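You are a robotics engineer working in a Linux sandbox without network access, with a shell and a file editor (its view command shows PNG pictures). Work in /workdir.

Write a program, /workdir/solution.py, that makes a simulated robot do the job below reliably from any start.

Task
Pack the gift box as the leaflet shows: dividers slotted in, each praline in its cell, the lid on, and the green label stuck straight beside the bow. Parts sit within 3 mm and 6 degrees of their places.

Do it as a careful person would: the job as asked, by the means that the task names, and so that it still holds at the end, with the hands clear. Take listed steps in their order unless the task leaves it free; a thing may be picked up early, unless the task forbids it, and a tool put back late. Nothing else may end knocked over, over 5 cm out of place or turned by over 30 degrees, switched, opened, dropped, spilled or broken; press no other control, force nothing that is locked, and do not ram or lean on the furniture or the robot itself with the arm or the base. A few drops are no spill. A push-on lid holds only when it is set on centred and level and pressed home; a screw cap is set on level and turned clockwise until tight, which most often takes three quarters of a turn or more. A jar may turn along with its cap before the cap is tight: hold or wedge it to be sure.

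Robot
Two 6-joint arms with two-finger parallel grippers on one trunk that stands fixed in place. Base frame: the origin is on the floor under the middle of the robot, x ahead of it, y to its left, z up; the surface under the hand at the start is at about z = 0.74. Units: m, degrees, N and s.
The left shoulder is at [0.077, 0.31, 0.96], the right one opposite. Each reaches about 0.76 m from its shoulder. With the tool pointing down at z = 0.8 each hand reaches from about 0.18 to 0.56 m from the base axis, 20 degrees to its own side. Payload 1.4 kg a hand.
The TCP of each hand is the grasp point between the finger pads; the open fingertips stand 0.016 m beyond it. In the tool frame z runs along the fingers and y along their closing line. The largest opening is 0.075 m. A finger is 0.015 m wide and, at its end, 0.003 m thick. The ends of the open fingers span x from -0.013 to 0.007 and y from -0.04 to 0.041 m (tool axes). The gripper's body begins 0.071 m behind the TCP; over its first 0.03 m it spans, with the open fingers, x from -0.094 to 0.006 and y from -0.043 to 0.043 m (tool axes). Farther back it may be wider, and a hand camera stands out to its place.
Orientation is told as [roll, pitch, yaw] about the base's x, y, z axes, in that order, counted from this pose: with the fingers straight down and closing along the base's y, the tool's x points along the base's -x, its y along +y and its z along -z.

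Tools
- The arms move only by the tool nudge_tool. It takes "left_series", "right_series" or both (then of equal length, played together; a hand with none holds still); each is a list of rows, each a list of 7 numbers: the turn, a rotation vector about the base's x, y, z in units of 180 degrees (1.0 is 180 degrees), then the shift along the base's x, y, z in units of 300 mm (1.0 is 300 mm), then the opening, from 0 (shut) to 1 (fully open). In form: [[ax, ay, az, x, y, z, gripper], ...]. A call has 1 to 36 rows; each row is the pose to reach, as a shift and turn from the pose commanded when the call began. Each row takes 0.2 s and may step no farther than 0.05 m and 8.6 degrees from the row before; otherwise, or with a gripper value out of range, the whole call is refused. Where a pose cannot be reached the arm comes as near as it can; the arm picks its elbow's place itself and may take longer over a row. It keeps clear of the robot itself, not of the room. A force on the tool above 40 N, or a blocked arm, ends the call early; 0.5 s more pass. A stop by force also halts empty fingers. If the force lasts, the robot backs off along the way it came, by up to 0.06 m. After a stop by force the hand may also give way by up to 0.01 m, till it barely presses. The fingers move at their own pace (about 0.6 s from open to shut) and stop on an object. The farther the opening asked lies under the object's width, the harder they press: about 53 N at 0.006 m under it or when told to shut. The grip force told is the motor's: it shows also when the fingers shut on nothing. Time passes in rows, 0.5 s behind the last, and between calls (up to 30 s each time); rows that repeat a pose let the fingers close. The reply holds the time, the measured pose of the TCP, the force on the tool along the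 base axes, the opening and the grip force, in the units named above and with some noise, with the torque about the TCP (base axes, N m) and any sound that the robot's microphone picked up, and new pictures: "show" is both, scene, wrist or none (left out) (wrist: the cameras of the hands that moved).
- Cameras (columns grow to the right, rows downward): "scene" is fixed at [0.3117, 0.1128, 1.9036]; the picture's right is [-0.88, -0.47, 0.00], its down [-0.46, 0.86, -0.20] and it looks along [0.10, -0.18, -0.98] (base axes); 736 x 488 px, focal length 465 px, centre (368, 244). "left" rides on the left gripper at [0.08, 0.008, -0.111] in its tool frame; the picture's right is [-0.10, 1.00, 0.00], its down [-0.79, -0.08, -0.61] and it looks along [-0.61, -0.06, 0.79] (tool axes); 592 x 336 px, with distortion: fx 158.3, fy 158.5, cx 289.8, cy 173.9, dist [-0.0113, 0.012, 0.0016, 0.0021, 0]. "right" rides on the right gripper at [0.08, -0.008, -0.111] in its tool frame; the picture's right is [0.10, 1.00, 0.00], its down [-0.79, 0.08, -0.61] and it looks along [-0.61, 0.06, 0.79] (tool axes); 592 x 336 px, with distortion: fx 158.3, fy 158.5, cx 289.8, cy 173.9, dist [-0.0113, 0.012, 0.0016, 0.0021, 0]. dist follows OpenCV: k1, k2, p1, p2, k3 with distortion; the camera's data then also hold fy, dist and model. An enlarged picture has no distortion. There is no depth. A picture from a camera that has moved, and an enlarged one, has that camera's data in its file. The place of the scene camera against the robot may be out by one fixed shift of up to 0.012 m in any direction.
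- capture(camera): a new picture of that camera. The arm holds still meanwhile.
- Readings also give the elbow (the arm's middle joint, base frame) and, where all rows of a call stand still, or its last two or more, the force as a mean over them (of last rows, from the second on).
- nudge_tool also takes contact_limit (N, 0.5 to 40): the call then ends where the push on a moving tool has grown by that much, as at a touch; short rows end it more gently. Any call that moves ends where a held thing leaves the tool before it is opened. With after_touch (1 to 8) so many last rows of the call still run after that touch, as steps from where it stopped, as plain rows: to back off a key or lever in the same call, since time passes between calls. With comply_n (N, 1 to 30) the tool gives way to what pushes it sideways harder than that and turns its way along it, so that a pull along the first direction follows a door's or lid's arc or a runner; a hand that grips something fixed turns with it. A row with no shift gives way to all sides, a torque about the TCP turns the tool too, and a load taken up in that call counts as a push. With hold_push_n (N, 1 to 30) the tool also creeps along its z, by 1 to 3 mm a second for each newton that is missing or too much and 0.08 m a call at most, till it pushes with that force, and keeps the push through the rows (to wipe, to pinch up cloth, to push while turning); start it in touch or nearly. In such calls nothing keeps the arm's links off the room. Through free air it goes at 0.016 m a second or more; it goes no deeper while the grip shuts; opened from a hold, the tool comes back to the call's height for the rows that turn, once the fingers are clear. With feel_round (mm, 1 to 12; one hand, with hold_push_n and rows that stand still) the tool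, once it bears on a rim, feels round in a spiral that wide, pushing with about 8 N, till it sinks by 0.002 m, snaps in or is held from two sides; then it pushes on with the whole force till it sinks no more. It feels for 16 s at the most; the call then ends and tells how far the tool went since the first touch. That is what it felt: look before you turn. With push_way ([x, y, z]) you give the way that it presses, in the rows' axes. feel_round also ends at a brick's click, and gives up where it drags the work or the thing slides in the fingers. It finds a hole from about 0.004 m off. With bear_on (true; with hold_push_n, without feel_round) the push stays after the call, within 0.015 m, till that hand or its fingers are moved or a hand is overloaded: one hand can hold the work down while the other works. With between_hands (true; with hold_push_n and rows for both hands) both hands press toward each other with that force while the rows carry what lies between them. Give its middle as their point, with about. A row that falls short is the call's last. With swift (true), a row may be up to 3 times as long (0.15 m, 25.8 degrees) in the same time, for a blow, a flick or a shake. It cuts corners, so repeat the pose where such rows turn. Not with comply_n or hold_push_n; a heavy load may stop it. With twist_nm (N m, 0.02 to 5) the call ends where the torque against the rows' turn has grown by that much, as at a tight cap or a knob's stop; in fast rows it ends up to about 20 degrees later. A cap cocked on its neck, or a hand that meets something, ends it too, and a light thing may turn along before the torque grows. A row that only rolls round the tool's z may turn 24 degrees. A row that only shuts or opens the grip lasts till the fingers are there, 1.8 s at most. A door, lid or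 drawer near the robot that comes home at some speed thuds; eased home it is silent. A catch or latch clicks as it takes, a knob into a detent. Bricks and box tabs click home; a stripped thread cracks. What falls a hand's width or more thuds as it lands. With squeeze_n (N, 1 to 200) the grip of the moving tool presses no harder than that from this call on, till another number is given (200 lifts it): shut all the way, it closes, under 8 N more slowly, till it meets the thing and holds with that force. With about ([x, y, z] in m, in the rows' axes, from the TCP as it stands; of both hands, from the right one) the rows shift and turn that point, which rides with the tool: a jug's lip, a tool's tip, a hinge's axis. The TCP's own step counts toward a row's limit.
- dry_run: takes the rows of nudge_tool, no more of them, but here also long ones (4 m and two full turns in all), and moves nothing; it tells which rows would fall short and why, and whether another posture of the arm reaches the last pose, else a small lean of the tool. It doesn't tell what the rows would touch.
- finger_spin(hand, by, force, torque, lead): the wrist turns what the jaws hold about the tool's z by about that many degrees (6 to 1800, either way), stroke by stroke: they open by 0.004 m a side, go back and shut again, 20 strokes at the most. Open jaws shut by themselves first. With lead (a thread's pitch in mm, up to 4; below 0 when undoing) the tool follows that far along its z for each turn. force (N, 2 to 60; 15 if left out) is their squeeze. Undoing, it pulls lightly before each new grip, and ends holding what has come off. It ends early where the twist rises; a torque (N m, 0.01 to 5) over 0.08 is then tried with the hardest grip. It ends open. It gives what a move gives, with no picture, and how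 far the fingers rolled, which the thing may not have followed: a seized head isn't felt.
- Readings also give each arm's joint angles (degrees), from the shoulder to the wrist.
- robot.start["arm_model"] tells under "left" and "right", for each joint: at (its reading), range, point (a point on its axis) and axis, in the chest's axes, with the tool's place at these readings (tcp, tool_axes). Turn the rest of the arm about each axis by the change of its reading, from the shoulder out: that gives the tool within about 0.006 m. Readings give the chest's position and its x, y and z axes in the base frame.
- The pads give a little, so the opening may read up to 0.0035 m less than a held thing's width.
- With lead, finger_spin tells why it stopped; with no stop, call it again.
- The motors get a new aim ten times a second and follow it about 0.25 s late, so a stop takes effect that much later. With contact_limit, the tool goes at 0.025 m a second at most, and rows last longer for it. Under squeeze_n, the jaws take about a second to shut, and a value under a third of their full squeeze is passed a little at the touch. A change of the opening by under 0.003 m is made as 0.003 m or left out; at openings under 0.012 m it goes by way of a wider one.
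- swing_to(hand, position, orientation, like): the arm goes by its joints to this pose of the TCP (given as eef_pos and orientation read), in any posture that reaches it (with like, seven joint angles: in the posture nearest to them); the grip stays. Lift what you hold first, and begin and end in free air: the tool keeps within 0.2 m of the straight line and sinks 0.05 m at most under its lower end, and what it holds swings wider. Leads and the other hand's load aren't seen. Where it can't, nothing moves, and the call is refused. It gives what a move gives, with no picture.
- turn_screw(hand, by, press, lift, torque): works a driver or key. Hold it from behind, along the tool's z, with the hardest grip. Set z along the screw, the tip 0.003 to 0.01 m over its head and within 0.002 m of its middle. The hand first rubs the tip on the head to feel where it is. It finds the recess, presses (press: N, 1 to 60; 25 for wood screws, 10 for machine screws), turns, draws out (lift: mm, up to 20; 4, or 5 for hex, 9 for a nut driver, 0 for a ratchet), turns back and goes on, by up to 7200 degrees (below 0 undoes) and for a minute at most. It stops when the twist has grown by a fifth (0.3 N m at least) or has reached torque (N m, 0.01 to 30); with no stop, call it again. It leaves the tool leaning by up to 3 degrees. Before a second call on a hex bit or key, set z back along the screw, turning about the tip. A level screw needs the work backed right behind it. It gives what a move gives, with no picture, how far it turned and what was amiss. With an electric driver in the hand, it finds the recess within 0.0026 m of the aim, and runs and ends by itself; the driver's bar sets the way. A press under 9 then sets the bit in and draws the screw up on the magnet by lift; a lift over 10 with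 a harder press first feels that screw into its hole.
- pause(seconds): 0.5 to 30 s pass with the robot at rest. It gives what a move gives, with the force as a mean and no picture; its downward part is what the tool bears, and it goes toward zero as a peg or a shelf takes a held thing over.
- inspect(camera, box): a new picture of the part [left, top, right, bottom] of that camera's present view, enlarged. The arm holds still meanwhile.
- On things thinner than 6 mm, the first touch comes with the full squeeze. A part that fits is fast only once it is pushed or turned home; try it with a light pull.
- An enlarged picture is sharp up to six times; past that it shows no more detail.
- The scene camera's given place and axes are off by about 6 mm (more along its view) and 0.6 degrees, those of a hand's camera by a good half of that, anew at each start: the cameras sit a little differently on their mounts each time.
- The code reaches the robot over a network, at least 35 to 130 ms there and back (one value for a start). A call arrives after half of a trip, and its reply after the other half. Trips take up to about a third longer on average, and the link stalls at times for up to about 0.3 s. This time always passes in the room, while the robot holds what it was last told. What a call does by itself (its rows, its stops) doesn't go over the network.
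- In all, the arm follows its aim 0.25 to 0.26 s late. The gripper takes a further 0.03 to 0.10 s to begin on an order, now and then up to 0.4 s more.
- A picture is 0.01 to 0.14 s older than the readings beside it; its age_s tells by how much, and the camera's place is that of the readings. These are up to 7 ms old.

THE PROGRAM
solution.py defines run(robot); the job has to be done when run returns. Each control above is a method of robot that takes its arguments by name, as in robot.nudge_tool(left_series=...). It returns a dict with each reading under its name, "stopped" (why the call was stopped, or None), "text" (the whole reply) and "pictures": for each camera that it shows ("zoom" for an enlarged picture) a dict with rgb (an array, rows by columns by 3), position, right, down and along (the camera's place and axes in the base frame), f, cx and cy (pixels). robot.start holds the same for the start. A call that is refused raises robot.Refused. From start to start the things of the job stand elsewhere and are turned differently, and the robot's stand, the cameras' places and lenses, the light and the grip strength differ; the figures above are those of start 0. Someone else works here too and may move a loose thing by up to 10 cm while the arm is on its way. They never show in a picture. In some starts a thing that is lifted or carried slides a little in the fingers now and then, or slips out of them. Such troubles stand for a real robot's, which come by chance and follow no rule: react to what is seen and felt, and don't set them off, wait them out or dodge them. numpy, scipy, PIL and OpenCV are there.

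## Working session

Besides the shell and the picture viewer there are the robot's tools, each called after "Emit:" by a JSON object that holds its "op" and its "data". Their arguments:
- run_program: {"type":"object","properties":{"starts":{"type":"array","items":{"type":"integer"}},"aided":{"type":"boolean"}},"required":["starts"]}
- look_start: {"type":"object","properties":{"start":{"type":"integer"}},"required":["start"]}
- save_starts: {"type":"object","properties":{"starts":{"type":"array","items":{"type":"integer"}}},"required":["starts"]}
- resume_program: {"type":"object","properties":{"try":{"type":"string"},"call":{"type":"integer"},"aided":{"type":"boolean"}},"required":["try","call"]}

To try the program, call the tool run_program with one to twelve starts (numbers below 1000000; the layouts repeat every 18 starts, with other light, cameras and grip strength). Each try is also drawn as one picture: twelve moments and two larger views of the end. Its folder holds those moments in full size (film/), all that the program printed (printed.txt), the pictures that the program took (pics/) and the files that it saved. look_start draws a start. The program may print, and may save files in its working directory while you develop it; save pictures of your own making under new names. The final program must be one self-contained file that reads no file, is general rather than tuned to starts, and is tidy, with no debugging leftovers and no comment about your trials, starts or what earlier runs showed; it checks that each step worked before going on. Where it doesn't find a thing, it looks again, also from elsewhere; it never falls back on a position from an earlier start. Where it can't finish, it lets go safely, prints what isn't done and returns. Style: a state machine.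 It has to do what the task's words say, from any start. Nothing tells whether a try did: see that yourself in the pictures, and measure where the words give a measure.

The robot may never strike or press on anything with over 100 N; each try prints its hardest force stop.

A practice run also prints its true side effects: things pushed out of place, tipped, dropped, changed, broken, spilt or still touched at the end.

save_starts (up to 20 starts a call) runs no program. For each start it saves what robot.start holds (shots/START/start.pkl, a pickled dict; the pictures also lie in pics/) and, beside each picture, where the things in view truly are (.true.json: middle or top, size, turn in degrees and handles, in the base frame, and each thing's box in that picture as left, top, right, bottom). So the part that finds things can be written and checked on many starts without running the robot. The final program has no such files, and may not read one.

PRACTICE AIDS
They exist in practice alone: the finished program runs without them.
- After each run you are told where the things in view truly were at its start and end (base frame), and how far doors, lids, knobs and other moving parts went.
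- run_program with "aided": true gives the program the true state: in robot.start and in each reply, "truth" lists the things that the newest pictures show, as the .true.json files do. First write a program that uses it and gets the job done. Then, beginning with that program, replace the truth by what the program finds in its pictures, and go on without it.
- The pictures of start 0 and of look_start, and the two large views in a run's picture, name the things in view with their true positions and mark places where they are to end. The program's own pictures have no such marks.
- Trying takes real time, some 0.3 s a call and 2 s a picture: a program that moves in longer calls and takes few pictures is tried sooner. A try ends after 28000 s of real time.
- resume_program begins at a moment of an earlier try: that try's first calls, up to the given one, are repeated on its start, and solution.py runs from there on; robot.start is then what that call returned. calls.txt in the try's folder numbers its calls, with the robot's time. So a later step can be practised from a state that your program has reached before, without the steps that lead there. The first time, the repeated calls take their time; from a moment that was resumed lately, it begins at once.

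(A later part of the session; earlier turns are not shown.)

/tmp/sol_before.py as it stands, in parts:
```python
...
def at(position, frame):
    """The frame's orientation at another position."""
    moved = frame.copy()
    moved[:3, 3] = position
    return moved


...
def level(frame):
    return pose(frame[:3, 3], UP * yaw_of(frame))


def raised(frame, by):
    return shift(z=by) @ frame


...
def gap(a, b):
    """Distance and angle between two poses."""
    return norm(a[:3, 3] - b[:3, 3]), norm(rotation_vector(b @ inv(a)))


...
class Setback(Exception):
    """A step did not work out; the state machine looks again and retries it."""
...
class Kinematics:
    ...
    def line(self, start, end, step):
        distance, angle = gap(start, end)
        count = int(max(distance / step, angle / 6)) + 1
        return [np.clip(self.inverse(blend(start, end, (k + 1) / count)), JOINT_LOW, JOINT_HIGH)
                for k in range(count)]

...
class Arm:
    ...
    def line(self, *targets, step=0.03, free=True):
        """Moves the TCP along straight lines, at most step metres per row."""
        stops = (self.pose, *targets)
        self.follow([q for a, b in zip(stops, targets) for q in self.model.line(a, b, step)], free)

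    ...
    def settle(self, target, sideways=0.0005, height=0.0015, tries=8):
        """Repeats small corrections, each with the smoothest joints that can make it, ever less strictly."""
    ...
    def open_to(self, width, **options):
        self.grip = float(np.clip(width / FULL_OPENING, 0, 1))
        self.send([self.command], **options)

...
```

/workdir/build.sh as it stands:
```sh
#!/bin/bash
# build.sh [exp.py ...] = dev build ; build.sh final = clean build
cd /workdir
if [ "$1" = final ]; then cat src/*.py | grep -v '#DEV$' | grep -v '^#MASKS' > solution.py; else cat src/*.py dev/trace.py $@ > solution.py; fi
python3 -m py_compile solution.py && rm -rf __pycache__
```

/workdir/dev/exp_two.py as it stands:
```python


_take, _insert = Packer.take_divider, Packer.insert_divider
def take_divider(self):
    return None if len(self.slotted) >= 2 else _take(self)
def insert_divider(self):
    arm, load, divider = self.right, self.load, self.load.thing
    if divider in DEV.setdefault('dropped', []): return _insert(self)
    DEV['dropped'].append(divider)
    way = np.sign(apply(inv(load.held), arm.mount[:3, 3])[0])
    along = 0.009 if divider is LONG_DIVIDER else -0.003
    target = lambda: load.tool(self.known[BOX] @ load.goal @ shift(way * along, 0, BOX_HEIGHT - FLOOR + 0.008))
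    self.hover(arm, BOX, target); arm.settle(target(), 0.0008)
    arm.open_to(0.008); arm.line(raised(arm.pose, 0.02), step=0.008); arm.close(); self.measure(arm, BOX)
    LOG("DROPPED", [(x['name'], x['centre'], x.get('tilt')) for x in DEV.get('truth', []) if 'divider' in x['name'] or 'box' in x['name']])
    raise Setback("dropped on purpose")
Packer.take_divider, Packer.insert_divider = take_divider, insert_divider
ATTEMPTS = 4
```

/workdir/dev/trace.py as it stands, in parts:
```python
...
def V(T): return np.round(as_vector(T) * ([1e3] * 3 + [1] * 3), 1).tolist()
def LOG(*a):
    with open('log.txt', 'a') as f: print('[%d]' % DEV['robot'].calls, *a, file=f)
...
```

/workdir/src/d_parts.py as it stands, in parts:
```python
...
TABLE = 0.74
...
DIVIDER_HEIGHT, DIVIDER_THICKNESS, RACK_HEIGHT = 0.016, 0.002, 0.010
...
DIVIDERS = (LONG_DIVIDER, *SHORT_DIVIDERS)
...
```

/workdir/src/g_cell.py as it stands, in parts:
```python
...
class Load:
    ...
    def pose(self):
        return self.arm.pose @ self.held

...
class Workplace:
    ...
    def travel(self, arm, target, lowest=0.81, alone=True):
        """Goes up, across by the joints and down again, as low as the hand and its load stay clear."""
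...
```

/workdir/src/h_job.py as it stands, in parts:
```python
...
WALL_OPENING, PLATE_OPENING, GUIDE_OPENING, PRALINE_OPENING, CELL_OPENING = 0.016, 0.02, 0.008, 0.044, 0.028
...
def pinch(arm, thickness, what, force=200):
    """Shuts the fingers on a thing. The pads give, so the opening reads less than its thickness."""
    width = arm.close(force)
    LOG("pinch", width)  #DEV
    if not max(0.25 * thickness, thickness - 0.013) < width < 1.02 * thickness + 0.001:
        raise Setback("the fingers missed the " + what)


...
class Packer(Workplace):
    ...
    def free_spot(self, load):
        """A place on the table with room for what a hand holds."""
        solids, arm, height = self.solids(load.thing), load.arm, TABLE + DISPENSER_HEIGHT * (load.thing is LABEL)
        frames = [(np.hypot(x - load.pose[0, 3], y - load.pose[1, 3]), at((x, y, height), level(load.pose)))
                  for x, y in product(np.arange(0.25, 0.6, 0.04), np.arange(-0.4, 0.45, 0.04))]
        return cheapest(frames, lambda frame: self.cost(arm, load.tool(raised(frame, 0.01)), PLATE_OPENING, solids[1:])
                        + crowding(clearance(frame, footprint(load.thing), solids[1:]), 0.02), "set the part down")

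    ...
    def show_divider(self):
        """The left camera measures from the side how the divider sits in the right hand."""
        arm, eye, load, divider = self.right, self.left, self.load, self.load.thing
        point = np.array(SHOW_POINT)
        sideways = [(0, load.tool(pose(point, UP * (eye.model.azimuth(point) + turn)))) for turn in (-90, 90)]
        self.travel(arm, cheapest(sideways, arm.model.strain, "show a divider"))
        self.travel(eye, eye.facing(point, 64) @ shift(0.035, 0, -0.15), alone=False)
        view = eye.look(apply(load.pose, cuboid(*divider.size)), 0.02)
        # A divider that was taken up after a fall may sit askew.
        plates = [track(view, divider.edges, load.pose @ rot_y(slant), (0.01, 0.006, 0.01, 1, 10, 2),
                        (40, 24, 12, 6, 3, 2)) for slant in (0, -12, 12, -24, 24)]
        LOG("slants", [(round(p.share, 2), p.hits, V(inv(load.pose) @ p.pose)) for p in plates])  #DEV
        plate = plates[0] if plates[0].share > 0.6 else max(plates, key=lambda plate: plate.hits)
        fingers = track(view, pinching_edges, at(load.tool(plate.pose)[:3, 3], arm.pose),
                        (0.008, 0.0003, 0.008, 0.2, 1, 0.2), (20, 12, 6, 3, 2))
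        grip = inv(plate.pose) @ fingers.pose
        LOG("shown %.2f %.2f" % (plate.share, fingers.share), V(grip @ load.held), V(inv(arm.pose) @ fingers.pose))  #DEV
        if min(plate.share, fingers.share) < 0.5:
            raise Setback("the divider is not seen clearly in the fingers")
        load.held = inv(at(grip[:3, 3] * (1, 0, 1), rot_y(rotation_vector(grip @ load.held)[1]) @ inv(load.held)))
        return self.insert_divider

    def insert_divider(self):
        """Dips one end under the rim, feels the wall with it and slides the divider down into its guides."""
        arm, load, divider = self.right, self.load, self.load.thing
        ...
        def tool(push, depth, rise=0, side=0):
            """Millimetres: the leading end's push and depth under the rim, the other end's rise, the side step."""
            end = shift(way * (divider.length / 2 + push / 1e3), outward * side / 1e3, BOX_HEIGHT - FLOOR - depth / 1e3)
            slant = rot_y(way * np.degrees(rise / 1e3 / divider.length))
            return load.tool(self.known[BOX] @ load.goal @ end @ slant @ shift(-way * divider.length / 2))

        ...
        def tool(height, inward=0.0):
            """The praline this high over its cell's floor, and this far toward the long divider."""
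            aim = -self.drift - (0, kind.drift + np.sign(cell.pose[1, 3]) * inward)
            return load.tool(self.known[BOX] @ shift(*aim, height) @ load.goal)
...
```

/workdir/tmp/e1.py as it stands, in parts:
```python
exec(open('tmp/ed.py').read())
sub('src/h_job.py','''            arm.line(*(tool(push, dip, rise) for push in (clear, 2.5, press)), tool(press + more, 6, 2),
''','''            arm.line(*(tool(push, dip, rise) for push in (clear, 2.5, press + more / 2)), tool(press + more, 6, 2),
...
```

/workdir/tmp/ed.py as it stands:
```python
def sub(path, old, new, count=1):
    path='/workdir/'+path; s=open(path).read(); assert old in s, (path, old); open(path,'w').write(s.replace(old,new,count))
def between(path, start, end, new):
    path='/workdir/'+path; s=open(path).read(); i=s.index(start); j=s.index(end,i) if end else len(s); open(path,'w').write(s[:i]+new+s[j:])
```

View /workdir/tmp/a.png

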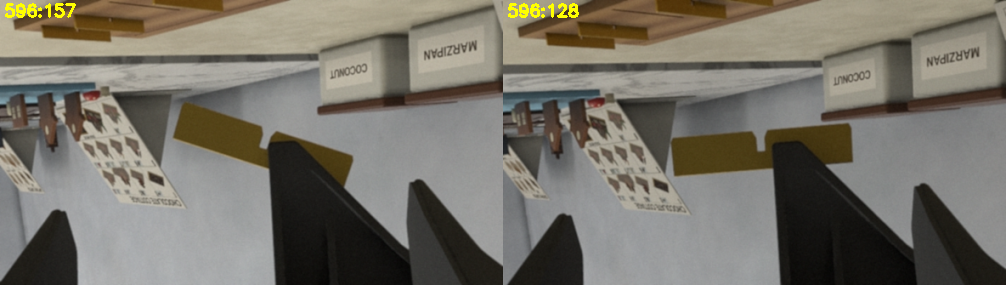

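```bash
cd /workdir && grep -n "def free_spot" -A9 src/h_job.py && python3 - <<'E'
exec(open('tmp/ed.py').read())
sub('src/h_job.py', 'plate = plates[0] if plates[0].share > 0.6 else', 'plate = plates[0] if plates[0].share > 0.5 else')
sub('src/h_job.py', '''        return self.insert_divider

    def insert_divider(self):
''', '''        return self.insert_divider if gap(load.held, load.planned)[1] < 15 else self.regrip_divider

    def regrip_divider(self):
        """Stands a divider that sits askew on the table and takes it anew."""
        arm, load, spot = self.right, self.load, self.free_spot(self.load)
        self.tries[self.regrip_divider] += 1
        if self.tries[self.regrip_divider] > 4:
            raise Setback("a divider sits askew in the fingers")
        self.travel(arm, load.tool(raised(spot, 0.02)))
        arm.line(load.tool(spot), step=0.004, free=False)
        arm.settle(load.tool(spot), 0.002, 0.001, 3)
        target = at((*load.pose[:2, 3], TABLE), level(load.pose)) @ inv(load.planned)
        arm.open_to(PLATE_OPENING)
        arm.line(target, step=0.002)
        LOG("regrip", V(inv(target) @ arm.pose))  #DEV
        pinch(arm, DIVIDER_THICKNESS, "divider")
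        load.held = load.planned
        arm.line(raised(arm.pose, 0.02), step=0.004, free=False)
        return self.show_divider

    def insert_divider(self):
''')
sub('src/h_job.py', '''        self.tries[self.regrip_divider] += 1
        if self.tries[self.regrip_divider] > 4:
''', '''        self.tries[load.thing] += 1
        if self.tries[load.thing] > 8:
''')
sub('dev/exp_two.py', "DEV.setdefault('dropped', [])", "DEV.setdefault('dropped', list(DIVIDERS))")
E
./build.sh dev/exp_two.py; echo /workdir/runs/094_start596/ck154.pkl > dev/resume.txt; tail -n 2 runs/094_start596/calls.txt; grep -n "292.0 s" runs/094_start596/calls.txt
```

```text
150:    def free_spot(self, load):
151-        """A place on the table with room for what a hand holds."""
152-        solids, arm, height = self.solids(load.thing), load.arm, TABLE + DISPENSER_HEIGHT * (load.thing is LABEL)
153-        frames = [(np.hypot(x - load.pose[0, 3], y - load.pose[1, 3]), at((x, y, height), level(load.pose)))
154-                  for x, y in product(np.arange(0.25, 0.6, 0.04), np.arange(-0.4, 0.45, 0.04))]
155-        return cheapest(frames, lambda frame: self.cost(arm, load.tool(raised(frame, 0.01)), PLATE_OPENING, solids[1:])
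156-                        + crowding(clearance(frame, footprint(load.thing), solids[1:]), 0.02), "set the part down")
157-
158-    # ------------------------------------------------------------------------ getting ready
159-
182 353.9 s nudge_tool
183 358.0 s nudge_tool
154:154 292.0 s nudge_tool
```

```bash
cd /workdir && python3 - <<'E'
exec(open('tmp/ed.py').read())
sub('src/h_job.py', '''        arm.open_to(PLATE_OPENING)
        arm.line(target, step=0.002)
''', '''        arm.open_to(GUIDE_OPENING)
        arm.line(target, step=0.002)
''')
E
./build.sh dev/exp_two.py
```

```text
(no output)
```

Emit:
{"op": "resume_program", "data": {"try": "094_start596", "call": 154, "aided": true}}

```text
start 596: the program ran to its end; ended at 364 s after 33 calls; force stops 0; side effects: none; picture: runs/095_start596/film.png
truly, at the start (base frame, m): praline box middle [0.491, -0.157, 0.756], turned -99.0 degrees; long divider middle [0.539, -0.466, 0.752], turned -107.0 degrees; short divider middle [0.489, -0.346, 0.752], turned -17.0 degrees; short divider middle [0.474, -0.394, 0.752], turned -17.0 degrees; short divider middle [0.46, -0.441, 0.752], turned -17.0 degrees; short divider middle [0.445, -0.489, 0.752], turned -17.0 degrees; short divider middle [0.43, -0.537, 0.752], turned -17.0 degrees; dark dome praline middle [0.434, 0.109, 0.751], turned 94.0 degrees; dark dome praline middle [0.526, 0.072, 0.756], turned 143.0 degrees; white nut praline middle [0.721, 0.277, 0.749], turned 19.0 degrees; white nut praline middle [0.768, 0.198, 0.749], turned 100.0 degrees; square milk praline middle [0.635, 0.284, 0.75], turned 56.0 degrees; square milk praline middle [0.549, 0.162, 0.755], turned -99.0 degrees; pink fluted praline middle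 [0.577, 0.103, 0.756], turned -123.0 degrees; pink fluted praline middle [0.595, 0.044, 0.756], turned -90.0 degrees; green pistachio praline middle [0.652, 0.102, 0.755], turned -90.0 degrees
truly, at the end (base frame, m): praline box middle [0.366, -0.153, 0.756], turned 150.0 degrees; long divider middle [0.366, -0.153, 0.753], turned 150.0 degrees; short divider middle [0.489, -0.345, 0.752], turned -17.0 degrees; short divider middle [0.474, -0.393, 0.752], turned -17.0 degrees; short divider middle [0.366, -0.153, 0.753], turned 61.0 degrees; short divider middle [0.445, -0.488, 0.752], turned -17.0 degrees; short divider middle [0.431, -0.536, 0.752], turned -17.0 degrees; dark dome praline middle [0.434, 0.109, 0.751], turned 94.0 degrees; dark dome praline middle [0.526, 0.072, 0.756], turned 143.0 degrees; white nut praline middle [0.721, 0.277, 0.749], turned 19.0 degrees; white nut praline middle [0.768, 0.198, 0.749], turned 100.0 degrees; square milk praline middle [0.635, 0.284, 0.75], turned 56.0 degrees; square milk praline middle [0.549, 0.162, 0.755], turned -99.0 degrees; pink fluted praline middle [0.577, 0.103, 0.756], turned -123.0 degrees; pink fluted praline middle [0.595, 0.044, 0.756], turned -90.0 degrees; green pistachio praline middle [0.652, 0.102, 0.755], turned -90.0 degrees
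Not done: slot in a divider (4 times), pack a dark dome praline (2 times), pack a white nut praline (2 times), pack a square milk praline (2 times), pack a pink fluted praline (2 times), pack a green pistachio praline (2 times), pack a red dome praline (2 times), put the lid on, stick the label on
```

```bash
cd /workdir && cat runs/095_start596/log.txt | grep -v "settle\|TEXT\|STATE choose" | cut -c1-200 | head -60
```

```text
[154] STATE show_divider 292.0 0
[157] slants [(np.float64(0.5), 91, [5.9, 0.2, 2.0, -0.0, -21.5, 0.1]), (np.float64(0.51), 92, [5.9, 0.2, 2.0, -0.0, -21.5, 0.1]), (np.float64(0.02), 3, [-0.6, -0.7, -3.0, 0.0, 11.1, 0.0]), (np.float6
[157] shown 0.63 0.88 [-6.2, 0.0, 0.4, -0.0, 21.8, -0.0] [-0.1, -0.1, 0.1, -0.0, -0.1, 0.0]
[157] STATE regrip_divider 300.3 13
[165] regrip [-0.5, -0.4, -0.2, 0.4, -0.1, -0.3]
[166] pinch 0.001
[167] STATE show_divider 321.6 37
[170] slants [(np.float64(0.82), 149, [0.6, -1.4, 0.0, -0.0, 0.5, -0.1]), (np.float64(0.82), 149, [0.6, -1.4, 0.0, -0.0, 0.5, -0.2]), (np.float64(0.82), 149, [0.6, -1.4, 0.0, -0.1, 0.5, -0.1]), (np.fl
[170] shown 0.82 0.88 [-0.7, -0.0, -0.3, 0.0, -0.6, 0.1] [0.2, -1.4, 0.2, -0.0, -0.1, 0.0]
[170] STATE insert_divider 330.9 49
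[173] measure box 0.93 [366.7, -155.3, 740.7, 0.3, -0.6, 150.1] 
[178] measure box 0.94 [366.5, -156.6, 741.0, 0.3, -0.5, 150.7] 
[178] hooked [0.4, -1.1, 20.3, -0.1, -1.8, -0.5] [0.2, 0.1, 0.6]
[182] entered [1.6, 0.6, 19.5, 0.1, -0.0, -0.3] -1.0 -1.0
[183] swept [-0.5, 0.2, 5.3, 0.1, 0.3, -0.0] [0.1, 0.7, -0.2]
[184] height [-1.0, 0.9, 1.9, 0.1, 0.1, -0.0] [-0.4, -0.5, 0.0]
[185] height [0.6, 0.2, -0.5, 0.3, 0.3, -0.0] [0.0, 1.6, 3.3]
[186] opened 0.001 0.0081
[187] STATE take_divider 363.9 91
```

```bash
cd /workdir && rm -f dev/resume.txt && ./build.sh && cp solution.py keep/dev_096.py && ./build.sh final && cp solution.py keep/final_096.py && python3 tmp/lint.py | head -20; awk 'length > 120 {print FILENAME": "FNR}' solution.py; grep -n "DEV\|LOG(\|open(" solution.py | head; diff keep/final_092.py solution.py; md5sum solution.py
```

```text
unused def run
undefined top image
undefined top frame
undefined top radius
undefined top points
0 0 0
1388c1388
<         self.box_place = self.rack_home = self.label_place = self.lost = None
---
>         self.box_place = self.rack_home = self.label_place = self.lost = self.fallen = None
1422a1423
>                               (self.fallen, self.retake_divider),
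1448c1449
<         thing, frame, self.load = self.load.thing, self.load.pose, None
---
>         load, thing, frame, self.load = self.load, self.load.thing, self.load.pose, None
1453a1455,1456
>         elif thing in DIVIDERS and gap(frame, self.known[BOX] @ load.goal)[0] < 0.13:
>             self.fallen = load
1573a1577,1588
>     def retake_divider(self):
>         """Feels for a divider that has slipped out over the box, where its guides may have caught it."""
>         arm, load, self.fallen = self.right, self.fallen, None
>         for rise in (0.012, 0.006, 0):
>             self.approach(arm, BOX, raised(load.goal @ inv(load.planned), rise), PLATE_OPENING)
>             if arm.close() > DIVIDER_THICKNESS / 4:
>                 break
>         pinch(arm, DIVIDER_THICKNESS, "divider")
>         self.load = Load(arm, load.thing, load.planned, load.goal)
>         arm.line(raised(arm.pose, 0.03), step=0.003, free=False)
>         return self.show_divider
> 
1620c1635,1638
<         plate = track(view, divider.edges, load.pose, (0.01, 0.006, 0.01, 1, 10, 2), (40, 24, 12, 6, 3, 2))
---
>         # A divider that was taken up after a fall may sit askew.
>         plates = [track(view, divider.edges, load.pose @ rot_y(slant), (0.01, 0.006, 0.01, 1, 10, 2),
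>                         (40, 24, 12, 6, 3, 2)) for slant in (0, -12, 12, -24, 24)]
>         plate = plates[0] if plates[0].share > 0.5 else max(plates, key=lambda plate: plate.hits)
1627c1645,1662
<         return self.insert_divider
---
>         return self.insert_divider if gap(load.held, load.planned)[1] < 15 else self.regrip_divider
> 
>     def regrip_divider(self):
>         """Stands a divider that sits askew on the table and takes it anew."""
>         arm, load, spot = self.right, self.load, self.free_spot(self.load)
>         self.tries[load.thing] += 1
>         if self.tries[load.thing] > 8:
>             raise Setback("a divider sits askew in the fingers")
>         self.travel(arm, load.tool(raised(spot, 0.02)))
>         arm.line(load.tool(spot), step=0.004, free=False)
>         arm.settle(load.tool(spot), 0.002, 0.001, 3)
>         target = at((*load.pose[:2, 3], TABLE), level(load.pose)) @ inv(load.planned)
>         arm.open_to(GUIDE_OPENING)
>         arm.line(target, step=0.002)
>         pinch(arm, DIVIDER_THICKNESS, "divider")
>         load.held = load.planned
>         arm.line(raised(arm.pose, 0.02), step=0.004, free=False)
>         return self.show_divider
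50a974609262512a31d6a11f4d9b82ae  solution.py
```

Emit:
{"op": "run_program", "data": {"starts": [598,599,600,601,602,603,604,605,606,607,608,609]}}

```text
start 598: the program ran to its end; ended at 1566 s after 763 calls; force stops 0; side effects: none; picture: runs/096_start598/film.png
truly, at the start (base frame, m): praline box middle [0.536, -0.131, 0.756], turned 92.0 degrees; long divider middle [0.512, -0.485, 0.752], turned -114.0 degrees; short divider middle [0.477, -0.36, 0.752], turned -24.0 degrees; short divider middle [0.457, -0.406, 0.752], turned -24.0 degrees; short divider middle [0.436, -0.451, 0.752], turned -24.0 degrees; short divider middle [0.416, -0.497, 0.752], turned -24.0 degrees; short divider middle [0.396, -0.543, 0.752], turned -24.0 degrees; dark dome praline middle [0.415, 0.138, 0.751], turned 0.0 degrees; dark dome praline middle [0.433, -0.02, 0.751], turned -58.0 degrees; white nut praline middle [0.789, 0.172, 0.749], turned -41.0 degrees; white nut praline middle [0.66, 0.181, 0.754], turned 38.0 degrees; square milk praline middle [0.418, 0.275, 0.75], turned 101.0 degrees; square milk praline middle [0.52, 0.194, 0.755], turned -121.0 degrees; pink fluted praline middle [0.595, 0.102, 0.756], turned -90.0 degrees; pink fluted praline middle [0.595, 0.045, 0.756], turned -90.0 degrees; green pistachio praline middle [0.715, 0.138, 0.75], turned -19.0 degrees
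truly, at the end (base frame, m): praline box middle [0.369, -0.16, 0.756], turned -31.0 degrees; long divider middle [0.369, -0.159, 0.753], turned -31.0 degrees; short divider middle [0.436, -0.2, 0.753], turned 59.0 degrees; short divider middle [0.403, -0.178, 0.753], turned 57.0 degrees; short divider middle [0.369, -0.159, 0.753], turned 59.0 degrees; short divider middle [0.336, -0.139, 0.752], turned 58.0 degrees; short divider middle [0.302, -0.119, 0.752], turned 59.0 degrees; dark dome praline middle [0.441, -0.225, 0.756], turned -17.0 degrees; dark dome praline middle [0.296, -0.093, 0.755], turned -44.0 degrees; white nut praline middle [0.329, -0.114, 0.753], turned -70.0 degrees; white nut praline middle [0.409, -0.206, 0.754], turned 5.0 degrees; square milk praline middle [0.376, -0.186, 0.755], turned -31.0 degrees; square milk praline middle [0.364, -0.134, 0.755], turned 149.0 degrees; pink fluted praline middle [0.342, -0.165, 0.755], turned -106.0 degrees; pink fluted praline middle [0.396, -0.152, 0.756], turned -107.0 degrees; green pistachio praline middle [0.428, -0.172, 0.755], turned -91.0 degrees
The gift box is packed.

start 599: the program ran to its end; ended at 1670 s after 761 calls; force stops 0; side effects: none; picture: runs/096_start599/film.png
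truly, at the start (base frame, m): praline box middle [0.384, -0.087, 0.756], turned -54.0 degrees; long divider middle [0.59, -0.403, 0.752], turned -97.0 degrees; short divider middle [0.52, -0.293, 0.752], turned -7.0 degrees; short divider middle [0.514, -0.343, 0.752], turned -7.0 degrees; short divider middle [0.507, -0.392, 0.752], turned -7.0 degrees; short divider middle [0.501, -0.442, 0.752], turned -7.0 degrees; short divider middle [0.495, -0.492, 0.752], turned -7.0 degrees; dark dome praline middle [0.441, 0.136, 0.755], turned -135.0 degrees; dark dome praline middle [0.448, 0.07, 0.756], turned 31.0 degrees; white nut praline middle [0.589, 0.252, 0.754], turned -92.0 degrees; white nut praline middle [0.696, 0.16, 0.749], turned -82.0 degrees; square milk praline middle [0.454, 0.277, 0.755], turned -34.0 degrees; square milk praline middle [0.473, 0.2, 0.755], turned -92.0 degrees; pink fluted praline middle [0.527, 0.14, 0.756], turned -92.0 degrees; pink fluted praline middle [0.533, 0.051, 0.754], turned -13.0 degrees; green pistachio praline middle [0.609, 0.177, 0.755], turned 99.0 degrees
truly, at the end (base frame, m): praline box middle [0.351, -0.117, 0.756], turned -18.0 degrees; long divider middle [0.351, -0.117, 0.753], turned 162.0 degrees; short divider middle [0.426, -0.141, 0.753], turned 72.0 degrees; short divider middle [0.389, -0.128, 0.753], turned 72.0 degrees; short divider middle [0.351, -0.116, 0.753], turned 72.0 degrees; short divider middle [0.313, -0.105, 0.753], turned 72.0 degrees; short divider middle [0.277, -0.093, 0.752], turned 72.0 degrees; dark dome praline middle [0.436, -0.165, 0.756], turned -155.0 degrees; dark dome praline middle [0.265, -0.069, 0.755], turned 28.0 degrees; white nut praline middle [0.401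, -0.152, 0.754], turned -113.0 degrees; white nut praline middle [0.302, -0.08, 0.753], turned -99.0 degrees; square milk praline middle [0.363, -0.142, 0.755], turned -18.0 degrees; square milk praline middle [0.338, -0.092, 0.755], turned 162.0 degrees; pink fluted praline middle [0.326, -0.128, 0.755], turned -111.0 degrees; pink fluted praline middle [0.375, -0.104, 0.756], turned 18.0 degrees; green pistachio praline middle [0.289, -0.118, 0.755], turned 42.0 degrees
Giving up: the green pistachio praline is not where it was
Not done: pack a green pistachio praline, put the lid on, stick the label on

start 600: the program ran to its end; ended at 1646 s after 820 calls; force stops 0; side effects: none; picture: runs/096_start600/film.png
truly, at the start (base frame, m): praline box middle [0.467, -0.151, 0.756], turned -87.0 degrees; long divider middle [0.557, -0.431, 0.752], turned -83.0 degrees; short divider middle [0.462, -0.342, 0.752], turned 7.0 degrees; short divider middle [0.468, -0.391, 0.752], turned 7.0 degrees; short divider middle [0.474, -0.441, 0.752], turned 7.0 degrees; short divider middle [0.481, -0.491, 0.752], turned 7.0 degrees; short divider middle [0.487, -0.54, 0.752], turned 7.0 degrees; dark dome praline middle [0.385, 0.026, 0.751], turned 27.0 degrees; dark dome praline middle [0.385, -0.047, 0.751], turned -76.0 degrees; white nut praline middle [0.641, 0.244, 0.752], turned -64.0 degrees; white nut praline middle [0.622, 0.176, 0.754], turned 150.0 degrees; square milk praline middle [0.311, 0.191, 0.75], turned -114.0 degrees; square milk praline middle [0.416, 0.15, 0.75], turned 179.0 degrees; pink fluted praline middle [0.548, 0.113, 0.756], turned -90.0 degrees; pink fluted praline middle [0.565, 0.039, 0.756], turned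 -68.0 degrees; green pistachio praline middle [0.641, 0.123, 0.753], turned 49.0 degrees
truly, at the end (base frame, m): praline box middle [0.371, -0.162, 0.756], turned 148.0 degrees; long divider middle [0.371, -0.162, 0.753], turned 148.0 degrees; short divider middle [0.437, -0.203, 0.753], turned 58.0 degrees; short divider middle [0.404, -0.183, 0.753], turned 58.0 degrees; short divider middle [0.371, -0.162, 0.753], turned 58.0 degrees; short divider middle [0.337, -0.141, 0.753], turned 58.0 degrees; short divider middle [0.304, -0.121, 0.752], turned 58.0 degrees; dark dome praline middle [0.299, -0.095, 0.755], turned 25.0 degrees; dark dome praline middle [0.442, -0.229, 0.756], turned -63.0 degrees; white nut praline middle [0.41, -0.21, 0.754], turned -92.0 degrees; white nut praline middle [0.331, -0.114, 0.754], turned 118.0 degrees; square milk praline middle [0.378, -0.189, 0.755], turned 148.0 degrees; square milk praline middle [0.366, -0.134, 0.755], turned 148.0 degrees; pink fluted praline middle [0.343, -0.169, 0.755], turned -106.0 degrees; pink fluted praline middle [0.397, -0.155, 0.756], turned -84.0 degrees; green pistachio praline middle [0.31, -0.149, 0.755], turned -32.0 degrees
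The gift box is packed.

start 601: the program ran to its end; ended at 1637 s after 817 calls; force stops 0; side effects: none; picture: runs/096_start601/film.png
truly, at the start (base frame, m): praline box middle [0.402, -0.07, 0.756], turned -23.0 degrees; long divider middle [0.667, -0.334, 0.752], turned -93.0 degrees; short divider middle [0.588, -0.23, 0.752], turned -3.0 degrees; short divider middle [0.586, -0.28, 0.752], turned -3.0 degrees; short divider middle [0.584, -0.33, 0.752], turned -3.0 degrees; short divider middle [0.581, -0.38, 0.752], turned -3.0 degrees; short divider middle [0.579, -0.43, 0.752], turned -3.0 degrees; dark dome praline middle [0.403, 0.257, 0.751], turned -135.0 degrees; dark dome praline middle [0.305, 0.164, 0.751], turned -17.0 degrees; white nut praline middle [0.684, 0.273, 0.749], turned -1.0 degrees; white nut praline middle [0.63, 0.253, 0.754], turned -4.0 degrees; square milk praline middle [0.416, 0.42, 0.75], turned -163.0 degrees; square milk praline middle [0.497, 0.29, 0.755], turned 1.0 degrees; pink fluted praline middle [0.555, 0.193, 0.756], turned -89.0 degrees; pink fluted praline middle [0.556, 0.136, 0.756], turned -89.0 degrees; green pistachio praline middle [0.645, 0.197, 0.753], turned -46.0 degrees
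truly, at the end (base frame, m): praline box middle [0.354, -0.126, 0.756], turned -21.0 degrees; long divider middle [0.354, -0.126, 0.753], turned 159.0 degrees; short divider middle [0.428, -0.154, 0.753], turned 69.0 degrees; short divider middle [0.392, -0.14, 0.753], turned 69.0 degrees; short divider middle [0.354, -0.126, 0.753], turned 69.0 degrees; short divider middle [0.317, -0.112, 0.753], turned 69.0 degrees; short divider middle [0.281, -0.099, 0.752], turned 69.0 degrees; dark dome praline middle [0.271, -0.074, 0.755], turned 174.0 degrees; dark dome praline middle [0.438, -0.178, 0.756], turned -8.0 degrees; white nut praline middle [0.308, -0.088, 0.753], turned -49.0 degrees; white nut praline middle [0.402, -0.164, 0.754], turned -56.0 degrees; square milk praline middle [0.366, -0.15, 0.755], turned 159.0 degrees; square milk praline middle [0.343, -0.102, 0.755], turned -21.0 degrees; pink fluted praline middle [0.329, -0.137, 0.755], turned -125.0 degrees; pink fluted praline middle [0.379, -0.113, 0.756], turned -124.0 degrees; green pistachio praline middle [0.416, -0.129, 0.755], turned -81.0 degrees
The gift box is packed.

start 602: the program ran to its end; ended at 1567 s after 749 calls; force stops 0; side effects: none; picture: runs/096_start602/film.png
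truly, at the start (base frame, m): praline box middle [0.39, -0.141, 0.756], turned 58.0 degrees; long divider middle [0.587, -0.408, 0.752], turned -60.0 degrees; short divider middle [0.464, -0.364, 0.752], turned 30.0 degrees; short divider middle [0.49, -0.407, 0.752], turned 30.0 degrees; short divider middle [0.515, -0.45, 0.752], turned 30.0 degrees; short divider middle [0.54, -0.493, 0.752], turned 30.0 degrees; short divider middle [0.566, -0.536, 0.752], turned 30.0 degrees; dark dome praline middle [0.488, 0.151, 0.756], turned -90.0 degrees; dark dome praline middle [0.478, 0.096, 0.756], turned -87.0 degrees; white nut praline middle [0.666, 0.287, 0.749], turned 34.0 degrees; white nut praline middle [0.72, 0.213, 0.749], turned 92.0 degrees; square milk praline middle [0.466, 0.283, 0.755], turned -40.0 degrees; square milk praline middle [0.41, 0.111, 0.75], turned -170.0 degrees; pink fluted praline middle [0.577, 0.156, 0.756], turned 22.0 degrees; pink fluted praline middle [0.545, 0.094, 0.756], turned -90.0 degrees; green pistachio praline middle [0.692, 0.114, 0.75], turned 154.0 degrees
truly, at the end (base frame, m): praline box middle [0.369, -0.161, 0.756], turned -32.0 degrees; long divider middle [0.369, -0.161, 0.753], turned -32.0 degrees; short divider middle [0.436, -0.202, 0.753], turned 58.0 degrees; short divider middle [0.402, -0.182, 0.753], turned 58.0 degrees; short divider middle [0.369, -0.161, 0.753], turned 59.0 degrees; short divider middle [0.335, -0.14, 0.753], turned 58.0 degrees; short divider middle [0.303, -0.119, 0.752], turned 58.0 degrees; dark dome praline middle [0.441, -0.228, 0.756], turned -108.0 degrees; dark dome praline middle [0.297, -0.093, 0.755], turned -136.0 degrees; white nut praline middle [0.409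, -0.208, 0.754], turned -44.0 degrees; white nut praline middle [0.33, -0.114, 0.754], turned 15.0 degrees; square milk praline middle [0.376, -0.188, 0.755], turned -31.0 degrees; square milk praline middle [0.363, -0.135, 0.755], turned 148.0 degrees; pink fluted praline middle [0.396, -0.153, 0.756], turned -41.0 degrees; pink fluted praline middle [0.342, -0.166, 0.755], turned -108.0 degrees; green pistachio praline middle [0.429, -0.177, 0.755], turned 148.0 degrees
The gift box is packed.

start 603: the program ran to its end; ended at 1553 s after 782 calls; force stops 0; side effects: none; picture: runs/096_start603/film.png
truly, at the start (base frame, m): praline box middle [0.469, -0.128, 0.756], turned -88.0 degrees; long divider middle [0.526, -0.449, 0.752], turned -100.0 degrees; short divider middle [0.461, -0.337, 0.752], turned -10.0 degrees; short divider middle [0.452, -0.386, 0.752], turned -10.0 degrees; short divider middle [0.444, -0.435, 0.752], turned -10.0 degrees; short divider middle [0.435, -0.484, 0.752], turned -10.0 degrees; short divider middle [0.427, -0.534, 0.752], turned -10.0 degrees; dark dome praline middle [0.397, 0.143, 0.756], turned -69.0 degrees; dark dome praline middle [0.402, 0.064, 0.756], turned 79.0 degrees; white nut praline middle [0.629, 0.145, 0.749], turned 20.0 degrees; white nut praline middle [0.64, 0.223, 0.749], turned 146.0 degrees; square milk praline middle [0.441, 0.232, 0.755], turned 40.0 degrees; square milk praline middle [0.417, 0.186, 0.755], turned -86.0 degrees; pink fluted praline middle [0.477, 0.133, 0.756], turned -86.0 degrees; pink fluted praline middle [0.513, 0.057, 0.756], turned -3.0 degrees; green pistachio praline middle [0.706, 0.194, 0.75], turned 143.0 degrees
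truly, at the end (base frame, m): praline box middle [0.368, -0.157, 0.756], turned 150.0 degrees; long divider middle [0.368, -0.157, 0.753], turned 150.0 degrees; short divider middle [0.436, -0.195, 0.753], turned 60.0 degrees; short divider middle [0.402, -0.177, 0.753], turned 60.0 degrees; short divider middle [0.368, -0.157, 0.753], turned 60.0 degrees; short divider middle [0.334, -0.137, 0.753], turned 60.0 degrees; short divider middle [0.3, -0.118, 0.752], turned 60.0 degrees; dark dome praline middle [0.442, -0.221, 0.756], turned -87.0 degrees; dark dome praline middle [0.292, -0.092, 0.755], turned 63.0 degrees; white nut praline middle [0.327, -0.111, 0.754], turned -15.0 degrees; white nut praline middle [0.409, -0.203, 0.754], turned 116.0 degrees; square milk praline middle [0.361, -0.131, 0.755], turned -30.0 degrees; square milk praline middle [0.376, -0.183, 0.755], turned 150.0 degrees; pink fluted praline middle [0.34, -0.163, 0.755], turned -101.0 degrees; pink fluted praline middle [0.395, -0.149, 0.756], turned -18.0 degrees; green pistachio praline middle [0.428, -0.169, 0.755], turned 90.0 degrees
The gift box is packed.

start 604: the program ran to its end; ended at 1652 s after 800 calls; force stops 0; side effects: none; picture: runs/096_start604/film.png
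truly, at the start (base frame, m): praline box middle [0.357, -0.073, 0.756], turned 38.0 degrees; long divider middle [0.538, -0.41, 0.752], turned -98.0 degrees; short divider middle [0.469, -0.299, 0.752], turned -8.0 degrees; short divider middle [0.462, -0.349, 0.752], turned -8.0 degrees; short divider middle [0.456, -0.398, 0.752], turned -8.0 degrees; short divider middle [0.449, -0.448, 0.752], turned -8.0 degrees; short divider middle [0.442, -0.497, 0.752], turned -8.0 degrees; dark dome praline middle [0.36, 0.11, 0.751], turned -29.0 degrees; dark dome praline middle [0.468, 0.091, 0.755], turned 167.0 degrees; white nut praline middle [0.684, 0.267, 0.749], turned -41.0 degrees; white nut praline middle [0.599, 0.24, 0.754], turned -10.0 degrees; square milk praline middle [0.396, 0.322, 0.75], turned 119.0 degrees; square milk praline middle [0.32, 0.232, 0.75], turned -22.0 degrees; pink fluted praline middle [0.554, 0.144, 0.756], turned -90.0 degrees; pink fluted praline middle [0.555, 0.087, 0.756], turned -90.0 degrees; green pistachio praline middle [0.609, 0.175, 0.755], turned 26.0 degrees
truly, at the end (base frame, m): praline box middle [0.353, -0.137, 0.756], turned -22.0 degrees; long divider middle [0.353, -0.137, 0.753], turned 158.0 degrees; short divider middle [0.426, -0.166, 0.753], turned 69.0 degrees; short divider middle [0.39, -0.152, 0.753], turned 68.0 degrees; short divider middle [0.353, -0.137, 0.753], turned 68.0 degrees; short divider middle [0.316, -0.123, 0.753], turned 68.0 degrees; short divider middle [0.28, -0.108, 0.752], turned 69.0 degrees; dark dome praline middle [0.436, -0.191, 0.756], turned -33.0 degrees; dark dome praline middle [0.27, -0.082, 0.755], turned 86.0 degrees; white nut praline middle [0.306, -0.098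, 0.753], turned -48.0 degrees; white nut praline middle [0.401, -0.177, 0.754], turned -16.0 degrees; square milk praline middle [0.342, -0.111, 0.755], turned -22.0 degrees; square milk praline middle [0.364, -0.163, 0.755], turned -21.0 degrees; pink fluted praline middle [0.327, -0.147, 0.755], turned -141.0 degrees; pink fluted praline middle [0.378, -0.126, 0.756], turned -80.0 degrees; green pistachio praline middle [0.292, -0.132, 0.755], turned -81.0 degrees
The gift box is packed.

start 605: the program ran to its end; ended at 1493 s after 736 calls; force stops 0; side effects: none; picture: runs/096_start605/film.png
truly, at the start (base frame, m): praline box middle [0.399, -0.184, 0.756], turned -180.0 degrees; long divider middle [0.509, -0.476, 0.752], turned -80.0 degrees; short divider middle [0.411, -0.391, 0.752], turned 10.0 degrees; short divider middle [0.419, -0.44, 0.752], turned 10.0 degrees; short divider middle [0.427, -0.49, 0.752], turned 10.0 degrees; short divider middle [0.436, -0.539, 0.752], turned 10.0 degrees; short divider middle [0.444, -0.588, 0.752], turned 10.0 degrees; dark dome praline middle [0.396, 0.129, 0.751], turned -46.0 degrees; dark dome praline middle [0.41, -0.063, 0.751], turned 126.0 degrees; white nut praline middle [0.661, 0.192, 0.754], turned -108.0 degrees; white nut praline middle [0.644, 0.138, 0.754], turned -108.0 degrees; square milk praline middle [0.324, 0.164, 0.75], turned -145.0 degrees; square milk praline middle [0.383, 0.226, 0.75], turned -33.0 degrees; pink fluted praline middle [0.572, 0.101, 0.756], turned -108.0 degrees; pink fluted praline middle [0.555, 0.037, 0.756], turned -25.0 degrees; green pistachio praline middle [0.627, 0.083, 0.755], turned -108.0 degrees
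truly, at the end (base frame, m): praline box middle [0.364, -0.165, 0.756], turned 148.0 degrees; long divider middle [0.364, -0.166, 0.753], turned -32.0 degrees; short divider middle [0.43, -0.207, 0.753], turned 58.0 degrees; short divider middle [0.398, -0.187, 0.753], turned 58.0 degrees; short divider middle [0.365, -0.165, 0.753], turned 58.0 degrees; short divider middle [0.331, -0.144, 0.753], turned 58.0 degrees; short divider middle [0.298, -0.124, 0.752], turned 57.0 degrees; dark dome praline middle [0.436, -0.233, 0.756], turned -48.0 degrees; dark dome praline middle [0.292, -0.097, 0.755], turned 154.0 degrees; white nut praline middle [0.326, -0.117, 0.754], turned -142.0 degrees; white nut praline middle [0.403, -0.212, 0.754], turned -140.0 degrees; square milk praline middle [0.371, -0.192, 0.755], turned 148.0 degrees; square milk praline middle [0.359, -0.138, 0.755], turned -32.0 degrees; pink fluted praline middle [0.337, -0.171, 0.755], turned -126.0 degrees; pink fluted praline middle [0.392, -0.159, 0.756], turned -41.0 degrees; green pistachio praline middle [0.305, -0.151, 0.755], turned -153.0 degrees
The gift box is packed.

start 606: the program ran to its end; ended at 1931 s after 955 calls; force stops 0; side effects: none; picture: runs/096_start606/film.png
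truly, at the start (base frame, m): praline box middle [0.402, -0.098, 0.756], turned 82.0 degrees; long divider middle [0.476, -0.4, 0.752], turned -72.0 degrees; short divider middle [0.366, -0.331, 0.752], turned 18.0 degrees; short divider middle [0.382, -0.378, 0.752], turned 18.0 degrees; short divider middle [0.397, -0.426, 0.752], turned 18.0 degrees; short divider middle [0.413, -0.474, 0.752], turned 18.0 degrees; short divider middle [0.428, -0.521, 0.752], turned 18.0 degrees; dark dome praline middle [0.396, 0.12, 0.756], turned 143.0 degrees; dark dome praline middle [0.378, 0.061, 0.754], turned -57.0 degrees; white nut praline middle [0.725, 0.238, 0.749], turned 97.0 degrees; white nut praline middle [0.511, 0.269, 0.752], turned 97.0 degrees; square milk praline middle [0.334, 0.29, 0.754], turned -67.0 degrees; square milk praline middle [0.351, 0.201, 0.755], turned 48.0 degrees; pink fluted praline middle [0.441, 0.164, 0.756], turned -78.0 degrees; pink fluted praline middle [0.435, 0.073, 0.754], turned -98.0 degrees; green pistachio praline middle [0.522, 0.178, 0.755], turned -154.0 degrees
truly, at the end (base frame, m): praline box middle [0.359, -0.138, 0.756], turned -19.0 degrees; long divider middle [0.359, -0.138, 0.753], turned -19.0 degrees; short divider middle [0.433, -0.163, 0.753], turned 71.0 degrees; short divider middle [0.396, -0.151, 0.753], turned 71.0 degrees; short divider middle [0.359, -0.138, 0.753], turned 71.0 degrees; short divider middle [0.321, -0.125, 0.753], turned 71.0 degrees; short divider middle [0.285, -0.112, 0.752], turned 71.0 degrees; dark dome praline middle [0.444, -0.187, 0.756], turned 138.0 degrees; dark dome praline middle [0.272, -0.087, 0.755], turned 11.0 degrees; white nut praline middle [0.409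, -0.175, 0.754], turned 78.0 degrees; white nut praline middle [0.311, -0.1, 0.753], turned 69.0 degrees; square milk praline middle [0.371, -0.162, 0.755], turned -19.0 degrees; square milk praline middle [0.346, -0.113, 0.755], turned 161.0 degrees; pink fluted praline middle [0.333, -0.151, 0.755], turned -83.0 degrees; pink fluted praline middle [0.384, -0.125, 0.756], turned -83.0 degrees; green pistachio praline middle [0.297, -0.137, 0.755], turned 160.0 degrees
The gift box is packed.

start 607: the program ran to its end; ended at 1704 s after 823 calls; force stops 0; side effects: none; picture: runs/096_start607/film.png
truly, at the start (base frame, m): praline box middle [0.435, -0.001, 0.756], turned -26.0 degrees; long divider middle [0.616, -0.327, 0.752], turned -94.0 degrees; short divider middle [0.539, -0.222, 0.752], turned -4.0 degrees; short divider middle [0.536, -0.272, 0.752], turned -4.0 degrees; short divider middle [0.533, -0.321, 0.752], turned -4.0 degrees; short divider middle [0.53, -0.371, 0.752], turned -4.0 degrees; short divider middle [0.527, -0.421, 0.752], turned -4.0 degrees; dark dome praline middle [0.421, 0.243, 0.751], turned 61.0 degrees; dark dome praline middle [0.393, 0.15, 0.751], turned 163.0 degrees; white nut praline middle [0.685, 0.385, 0.749], turned 125.0 degrees; white nut praline middle [0.668, 0.291, 0.749], turned 8.0 degrees; square milk praline middle [0.354, 0.475, 0.75], turned -49.0 degrees; square milk praline middle [0.488, 0.308, 0.755], turned -90.0 degrees; pink fluted praline middle [0.545, 0.251, 0.756], turned -90.0 degrees; pink fluted praline middle [0.545, 0.194, 0.756], turned -90.0 degrees; green pistachio praline middle [0.602, 0.252, 0.755], turned -90.0 degrees
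truly, at the end (base frame, m): praline box middle [0.352, -0.101, 0.756], turned -18.0 degrees; long divider middle [0.352, -0.101, 0.753], turned 162.0 degrees; short divider middle [0.426, -0.124, 0.753], turned 72.0 degrees; short divider middle [0.39, -0.113, 0.753], turned 72.0 degrees; short divider middle [0.352, -0.1, 0.753], turned 72.0 degrees; short divider middle [0.314, -0.089, 0.753], turned 72.0 degrees; short divider middle [0.278, -0.077, 0.752], turned 72.0 degrees; dark dome praline middle [0.441, -0.15, 0.756], turned 45.0 degrees; dark dome praline middle [0.265, -0.052, 0.755], turned 159.0 degrees; white nut praline middle [0.304, -0.065, 0.753], turned 62.0 degrees; white nut praline middle [0.402, -0.137, 0.754], turned -25.0 degrees; square milk praline middle [0.366, -0.126, 0.755], turned 162.0 degrees; square milk praline middle [0.339, -0.075, 0.755], turned 162.0 degrees; pink fluted praline middle [0.376, -0.088, 0.756], turned -63.0 degrees; pink fluted praline middle [0.327, -0.114, 0.755], turned -108.0 degrees; green pistachio praline middle [0.292, -0.102, 0.755], turned -139.0 degrees
The gift box is packed.

start 608: the program ran to its end; ended at 1439 s after 706 calls; force stops 0; side effects: none; picture: runs/096_start608/film.png
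truly, at the start (base frame, m): praline box middle [0.378, -0.089, 0.756], turned 118.0 degrees; long divider middle [0.607, -0.366, 0.752], turned -89.0 degrees; short divider middle [0.522, -0.267, 0.752], turned 1.0 degrees; short divider middle [0.523, -0.317, 0.752], turned 1.0 degrees; short divider middle [0.524, -0.367, 0.752], turned 1.0 degrees; short divider middle [0.524, -0.417, 0.752], turned 1.0 degrees; short divider middle [0.525, -0.467, 0.752], turned 1.0 degrees; dark dome praline middle [0.452, 0.206, 0.754], turned -141.0 degrees; dark dome praline middle [0.38, 0.086, 0.751], turned 20.0 degrees; white nut praline middle [0.602, 0.315, 0.754], turned -90.0 degrees; white nut praline middle [0.694, 0.299, 0.749], turned 42.0 degrees; square milk praline middle [0.313, 0.351, 0.75], turned -155.0 degrees; square milk praline middle [0.372, 0.167, 0.75], turned -166.0 degrees; pink fluted praline middle [0.545, 0.201, 0.756], turned -90.0 degrees; pink fluted praline middle [0.496, 0.156, 0.756], turned -23.0 degrees; green pistachio praline middle [0.688, 0.218, 0.75], turned -50.0 degrees
truly, at the end (base frame, m): praline box middle [0.353, -0.128, 0.756], turned 158.0 degrees; long divider middle [0.352, -0.128, 0.753], turned 158.0 degrees; short divider middle [0.425, -0.158, 0.753], turned 68.0 degrees; short divider middle [0.389, -0.143, 0.753], turned 67.0 degrees; short divider middle [0.352, -0.128, 0.753], turned 67.0 degrees; short divider middle [0.316, -0.113, 0.753], turned 68.0 degrees; short divider middle [0.28, -0.098, 0.752], turned 68.0 degrees; dark dome praline middle [0.271, -0.074, 0.755], turned 167.0 degrees; dark dome praline middle [0.434, -0.183, 0.756], turned 27.0 degrees; white nut praline middle [0.398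, -0.167, 0.754], turned 172.0 degrees; white nut praline middle [0.307, -0.088, 0.753], turned 20.0 degrees; square milk praline middle [0.363, -0.155, 0.755], turned 157.0 degrees; square milk praline middle [0.342, -0.103, 0.755], turned 157.0 degrees; pink fluted praline middle [0.378, -0.117, 0.756], turned -113.0 degrees; pink fluted praline middle [0.327, -0.139, 0.755], turned -30.0 degrees; green pistachio praline middle [0.413, -0.131, 0.755], turned -82.0 degrees
The gift box is packed.

start 609: the program ran to its end; ended at 1557 s after 772 calls; force stops 0; side effects: none; picture: runs/096_start609/film.png
truly, at the start (base frame, m): praline box middle [0.331, -0.112, 0.755], turned 100.0 degrees; long divider middle [0.587, -0.415, 0.752], turned -82.0 degrees; short divider middle [0.49, -0.328, 0.752], turned 8.0 degrees; short divider middle [0.497, -0.377, 0.752], turned 8.0 degrees; short divider middle [0.505, -0.427, 0.752], turned 8.0 degrees; short divider middle [0.512, -0.476, 0.752], turned 8.0 degrees; short divider middle [0.519, -0.526, 0.752], turned 8.0 degrees; dark dome praline middle [0.489, 0.139, 0.756], turned 20.0 degrees; dark dome praline middle [0.489, 0.065, 0.755], turned 77.0 degrees; white nut praline middle [0.676, 0.187, 0.749], turned -27.0 degrees; white nut praline middle [0.595, 0.183, 0.754], turned 159.0 degrees; square milk praline middle [0.469, 0.287, 0.755], turned 67.0 degrees; square milk praline middle [0.467, 0.196, 0.755], turned -33.0 degrees; pink fluted praline middle [0.545, 0.152, 0.756], turned -90.0 degrees; pink fluted praline middle [0.547, 0.057, 0.753], turned -83.0 degrees; green pistachio praline middle [0.675, 0.087, 0.75], turned 143.0 degrees
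truly, at the end (base frame, m): praline box middle [0.362, -0.15, 0.756], turned -33.0 degrees; long divider middle [0.362, -0.15, 0.753], turned 147.0 degrees; short divider middle [0.429, -0.192, 0.753], turned 57.0 degrees; short divider middle [0.395, -0.171, 0.753], turned 57.0 degrees; short divider middle [0.362, -0.15, 0.753], turned 57.0 degrees; short divider middle [0.329, -0.128, 0.753], turned 57.0 degrees; short divider middle [0.297, -0.107, 0.752], turned 57.0 degrees; dark dome praline middle [0.432, -0.218, 0.756], turned 4.0 degrees; dark dome praline middle [0.291, -0.081, 0.755], turned 92.0 degrees; white nut praline middle [0.324, -0.101, 0.754], turned -90.0 degrees; white nut praline middle [0.401, -0.197, 0.754], turned 97.0 degrees; square milk praline middle [0.369, -0.176, 0.755], turned -32.0 degrees; square milk praline middle [0.356, -0.123, 0.755], turned -32.0 degrees; pink fluted praline middle [0.335, -0.155, 0.755], turned -152.0 degrees; pink fluted praline middle [0.389, -0.144, 0.756], turned -55.0 degrees; green pistachio praline middle [0.421, -0.164, 0.755], turned 87.0 degrees
The gift box is packed.
```

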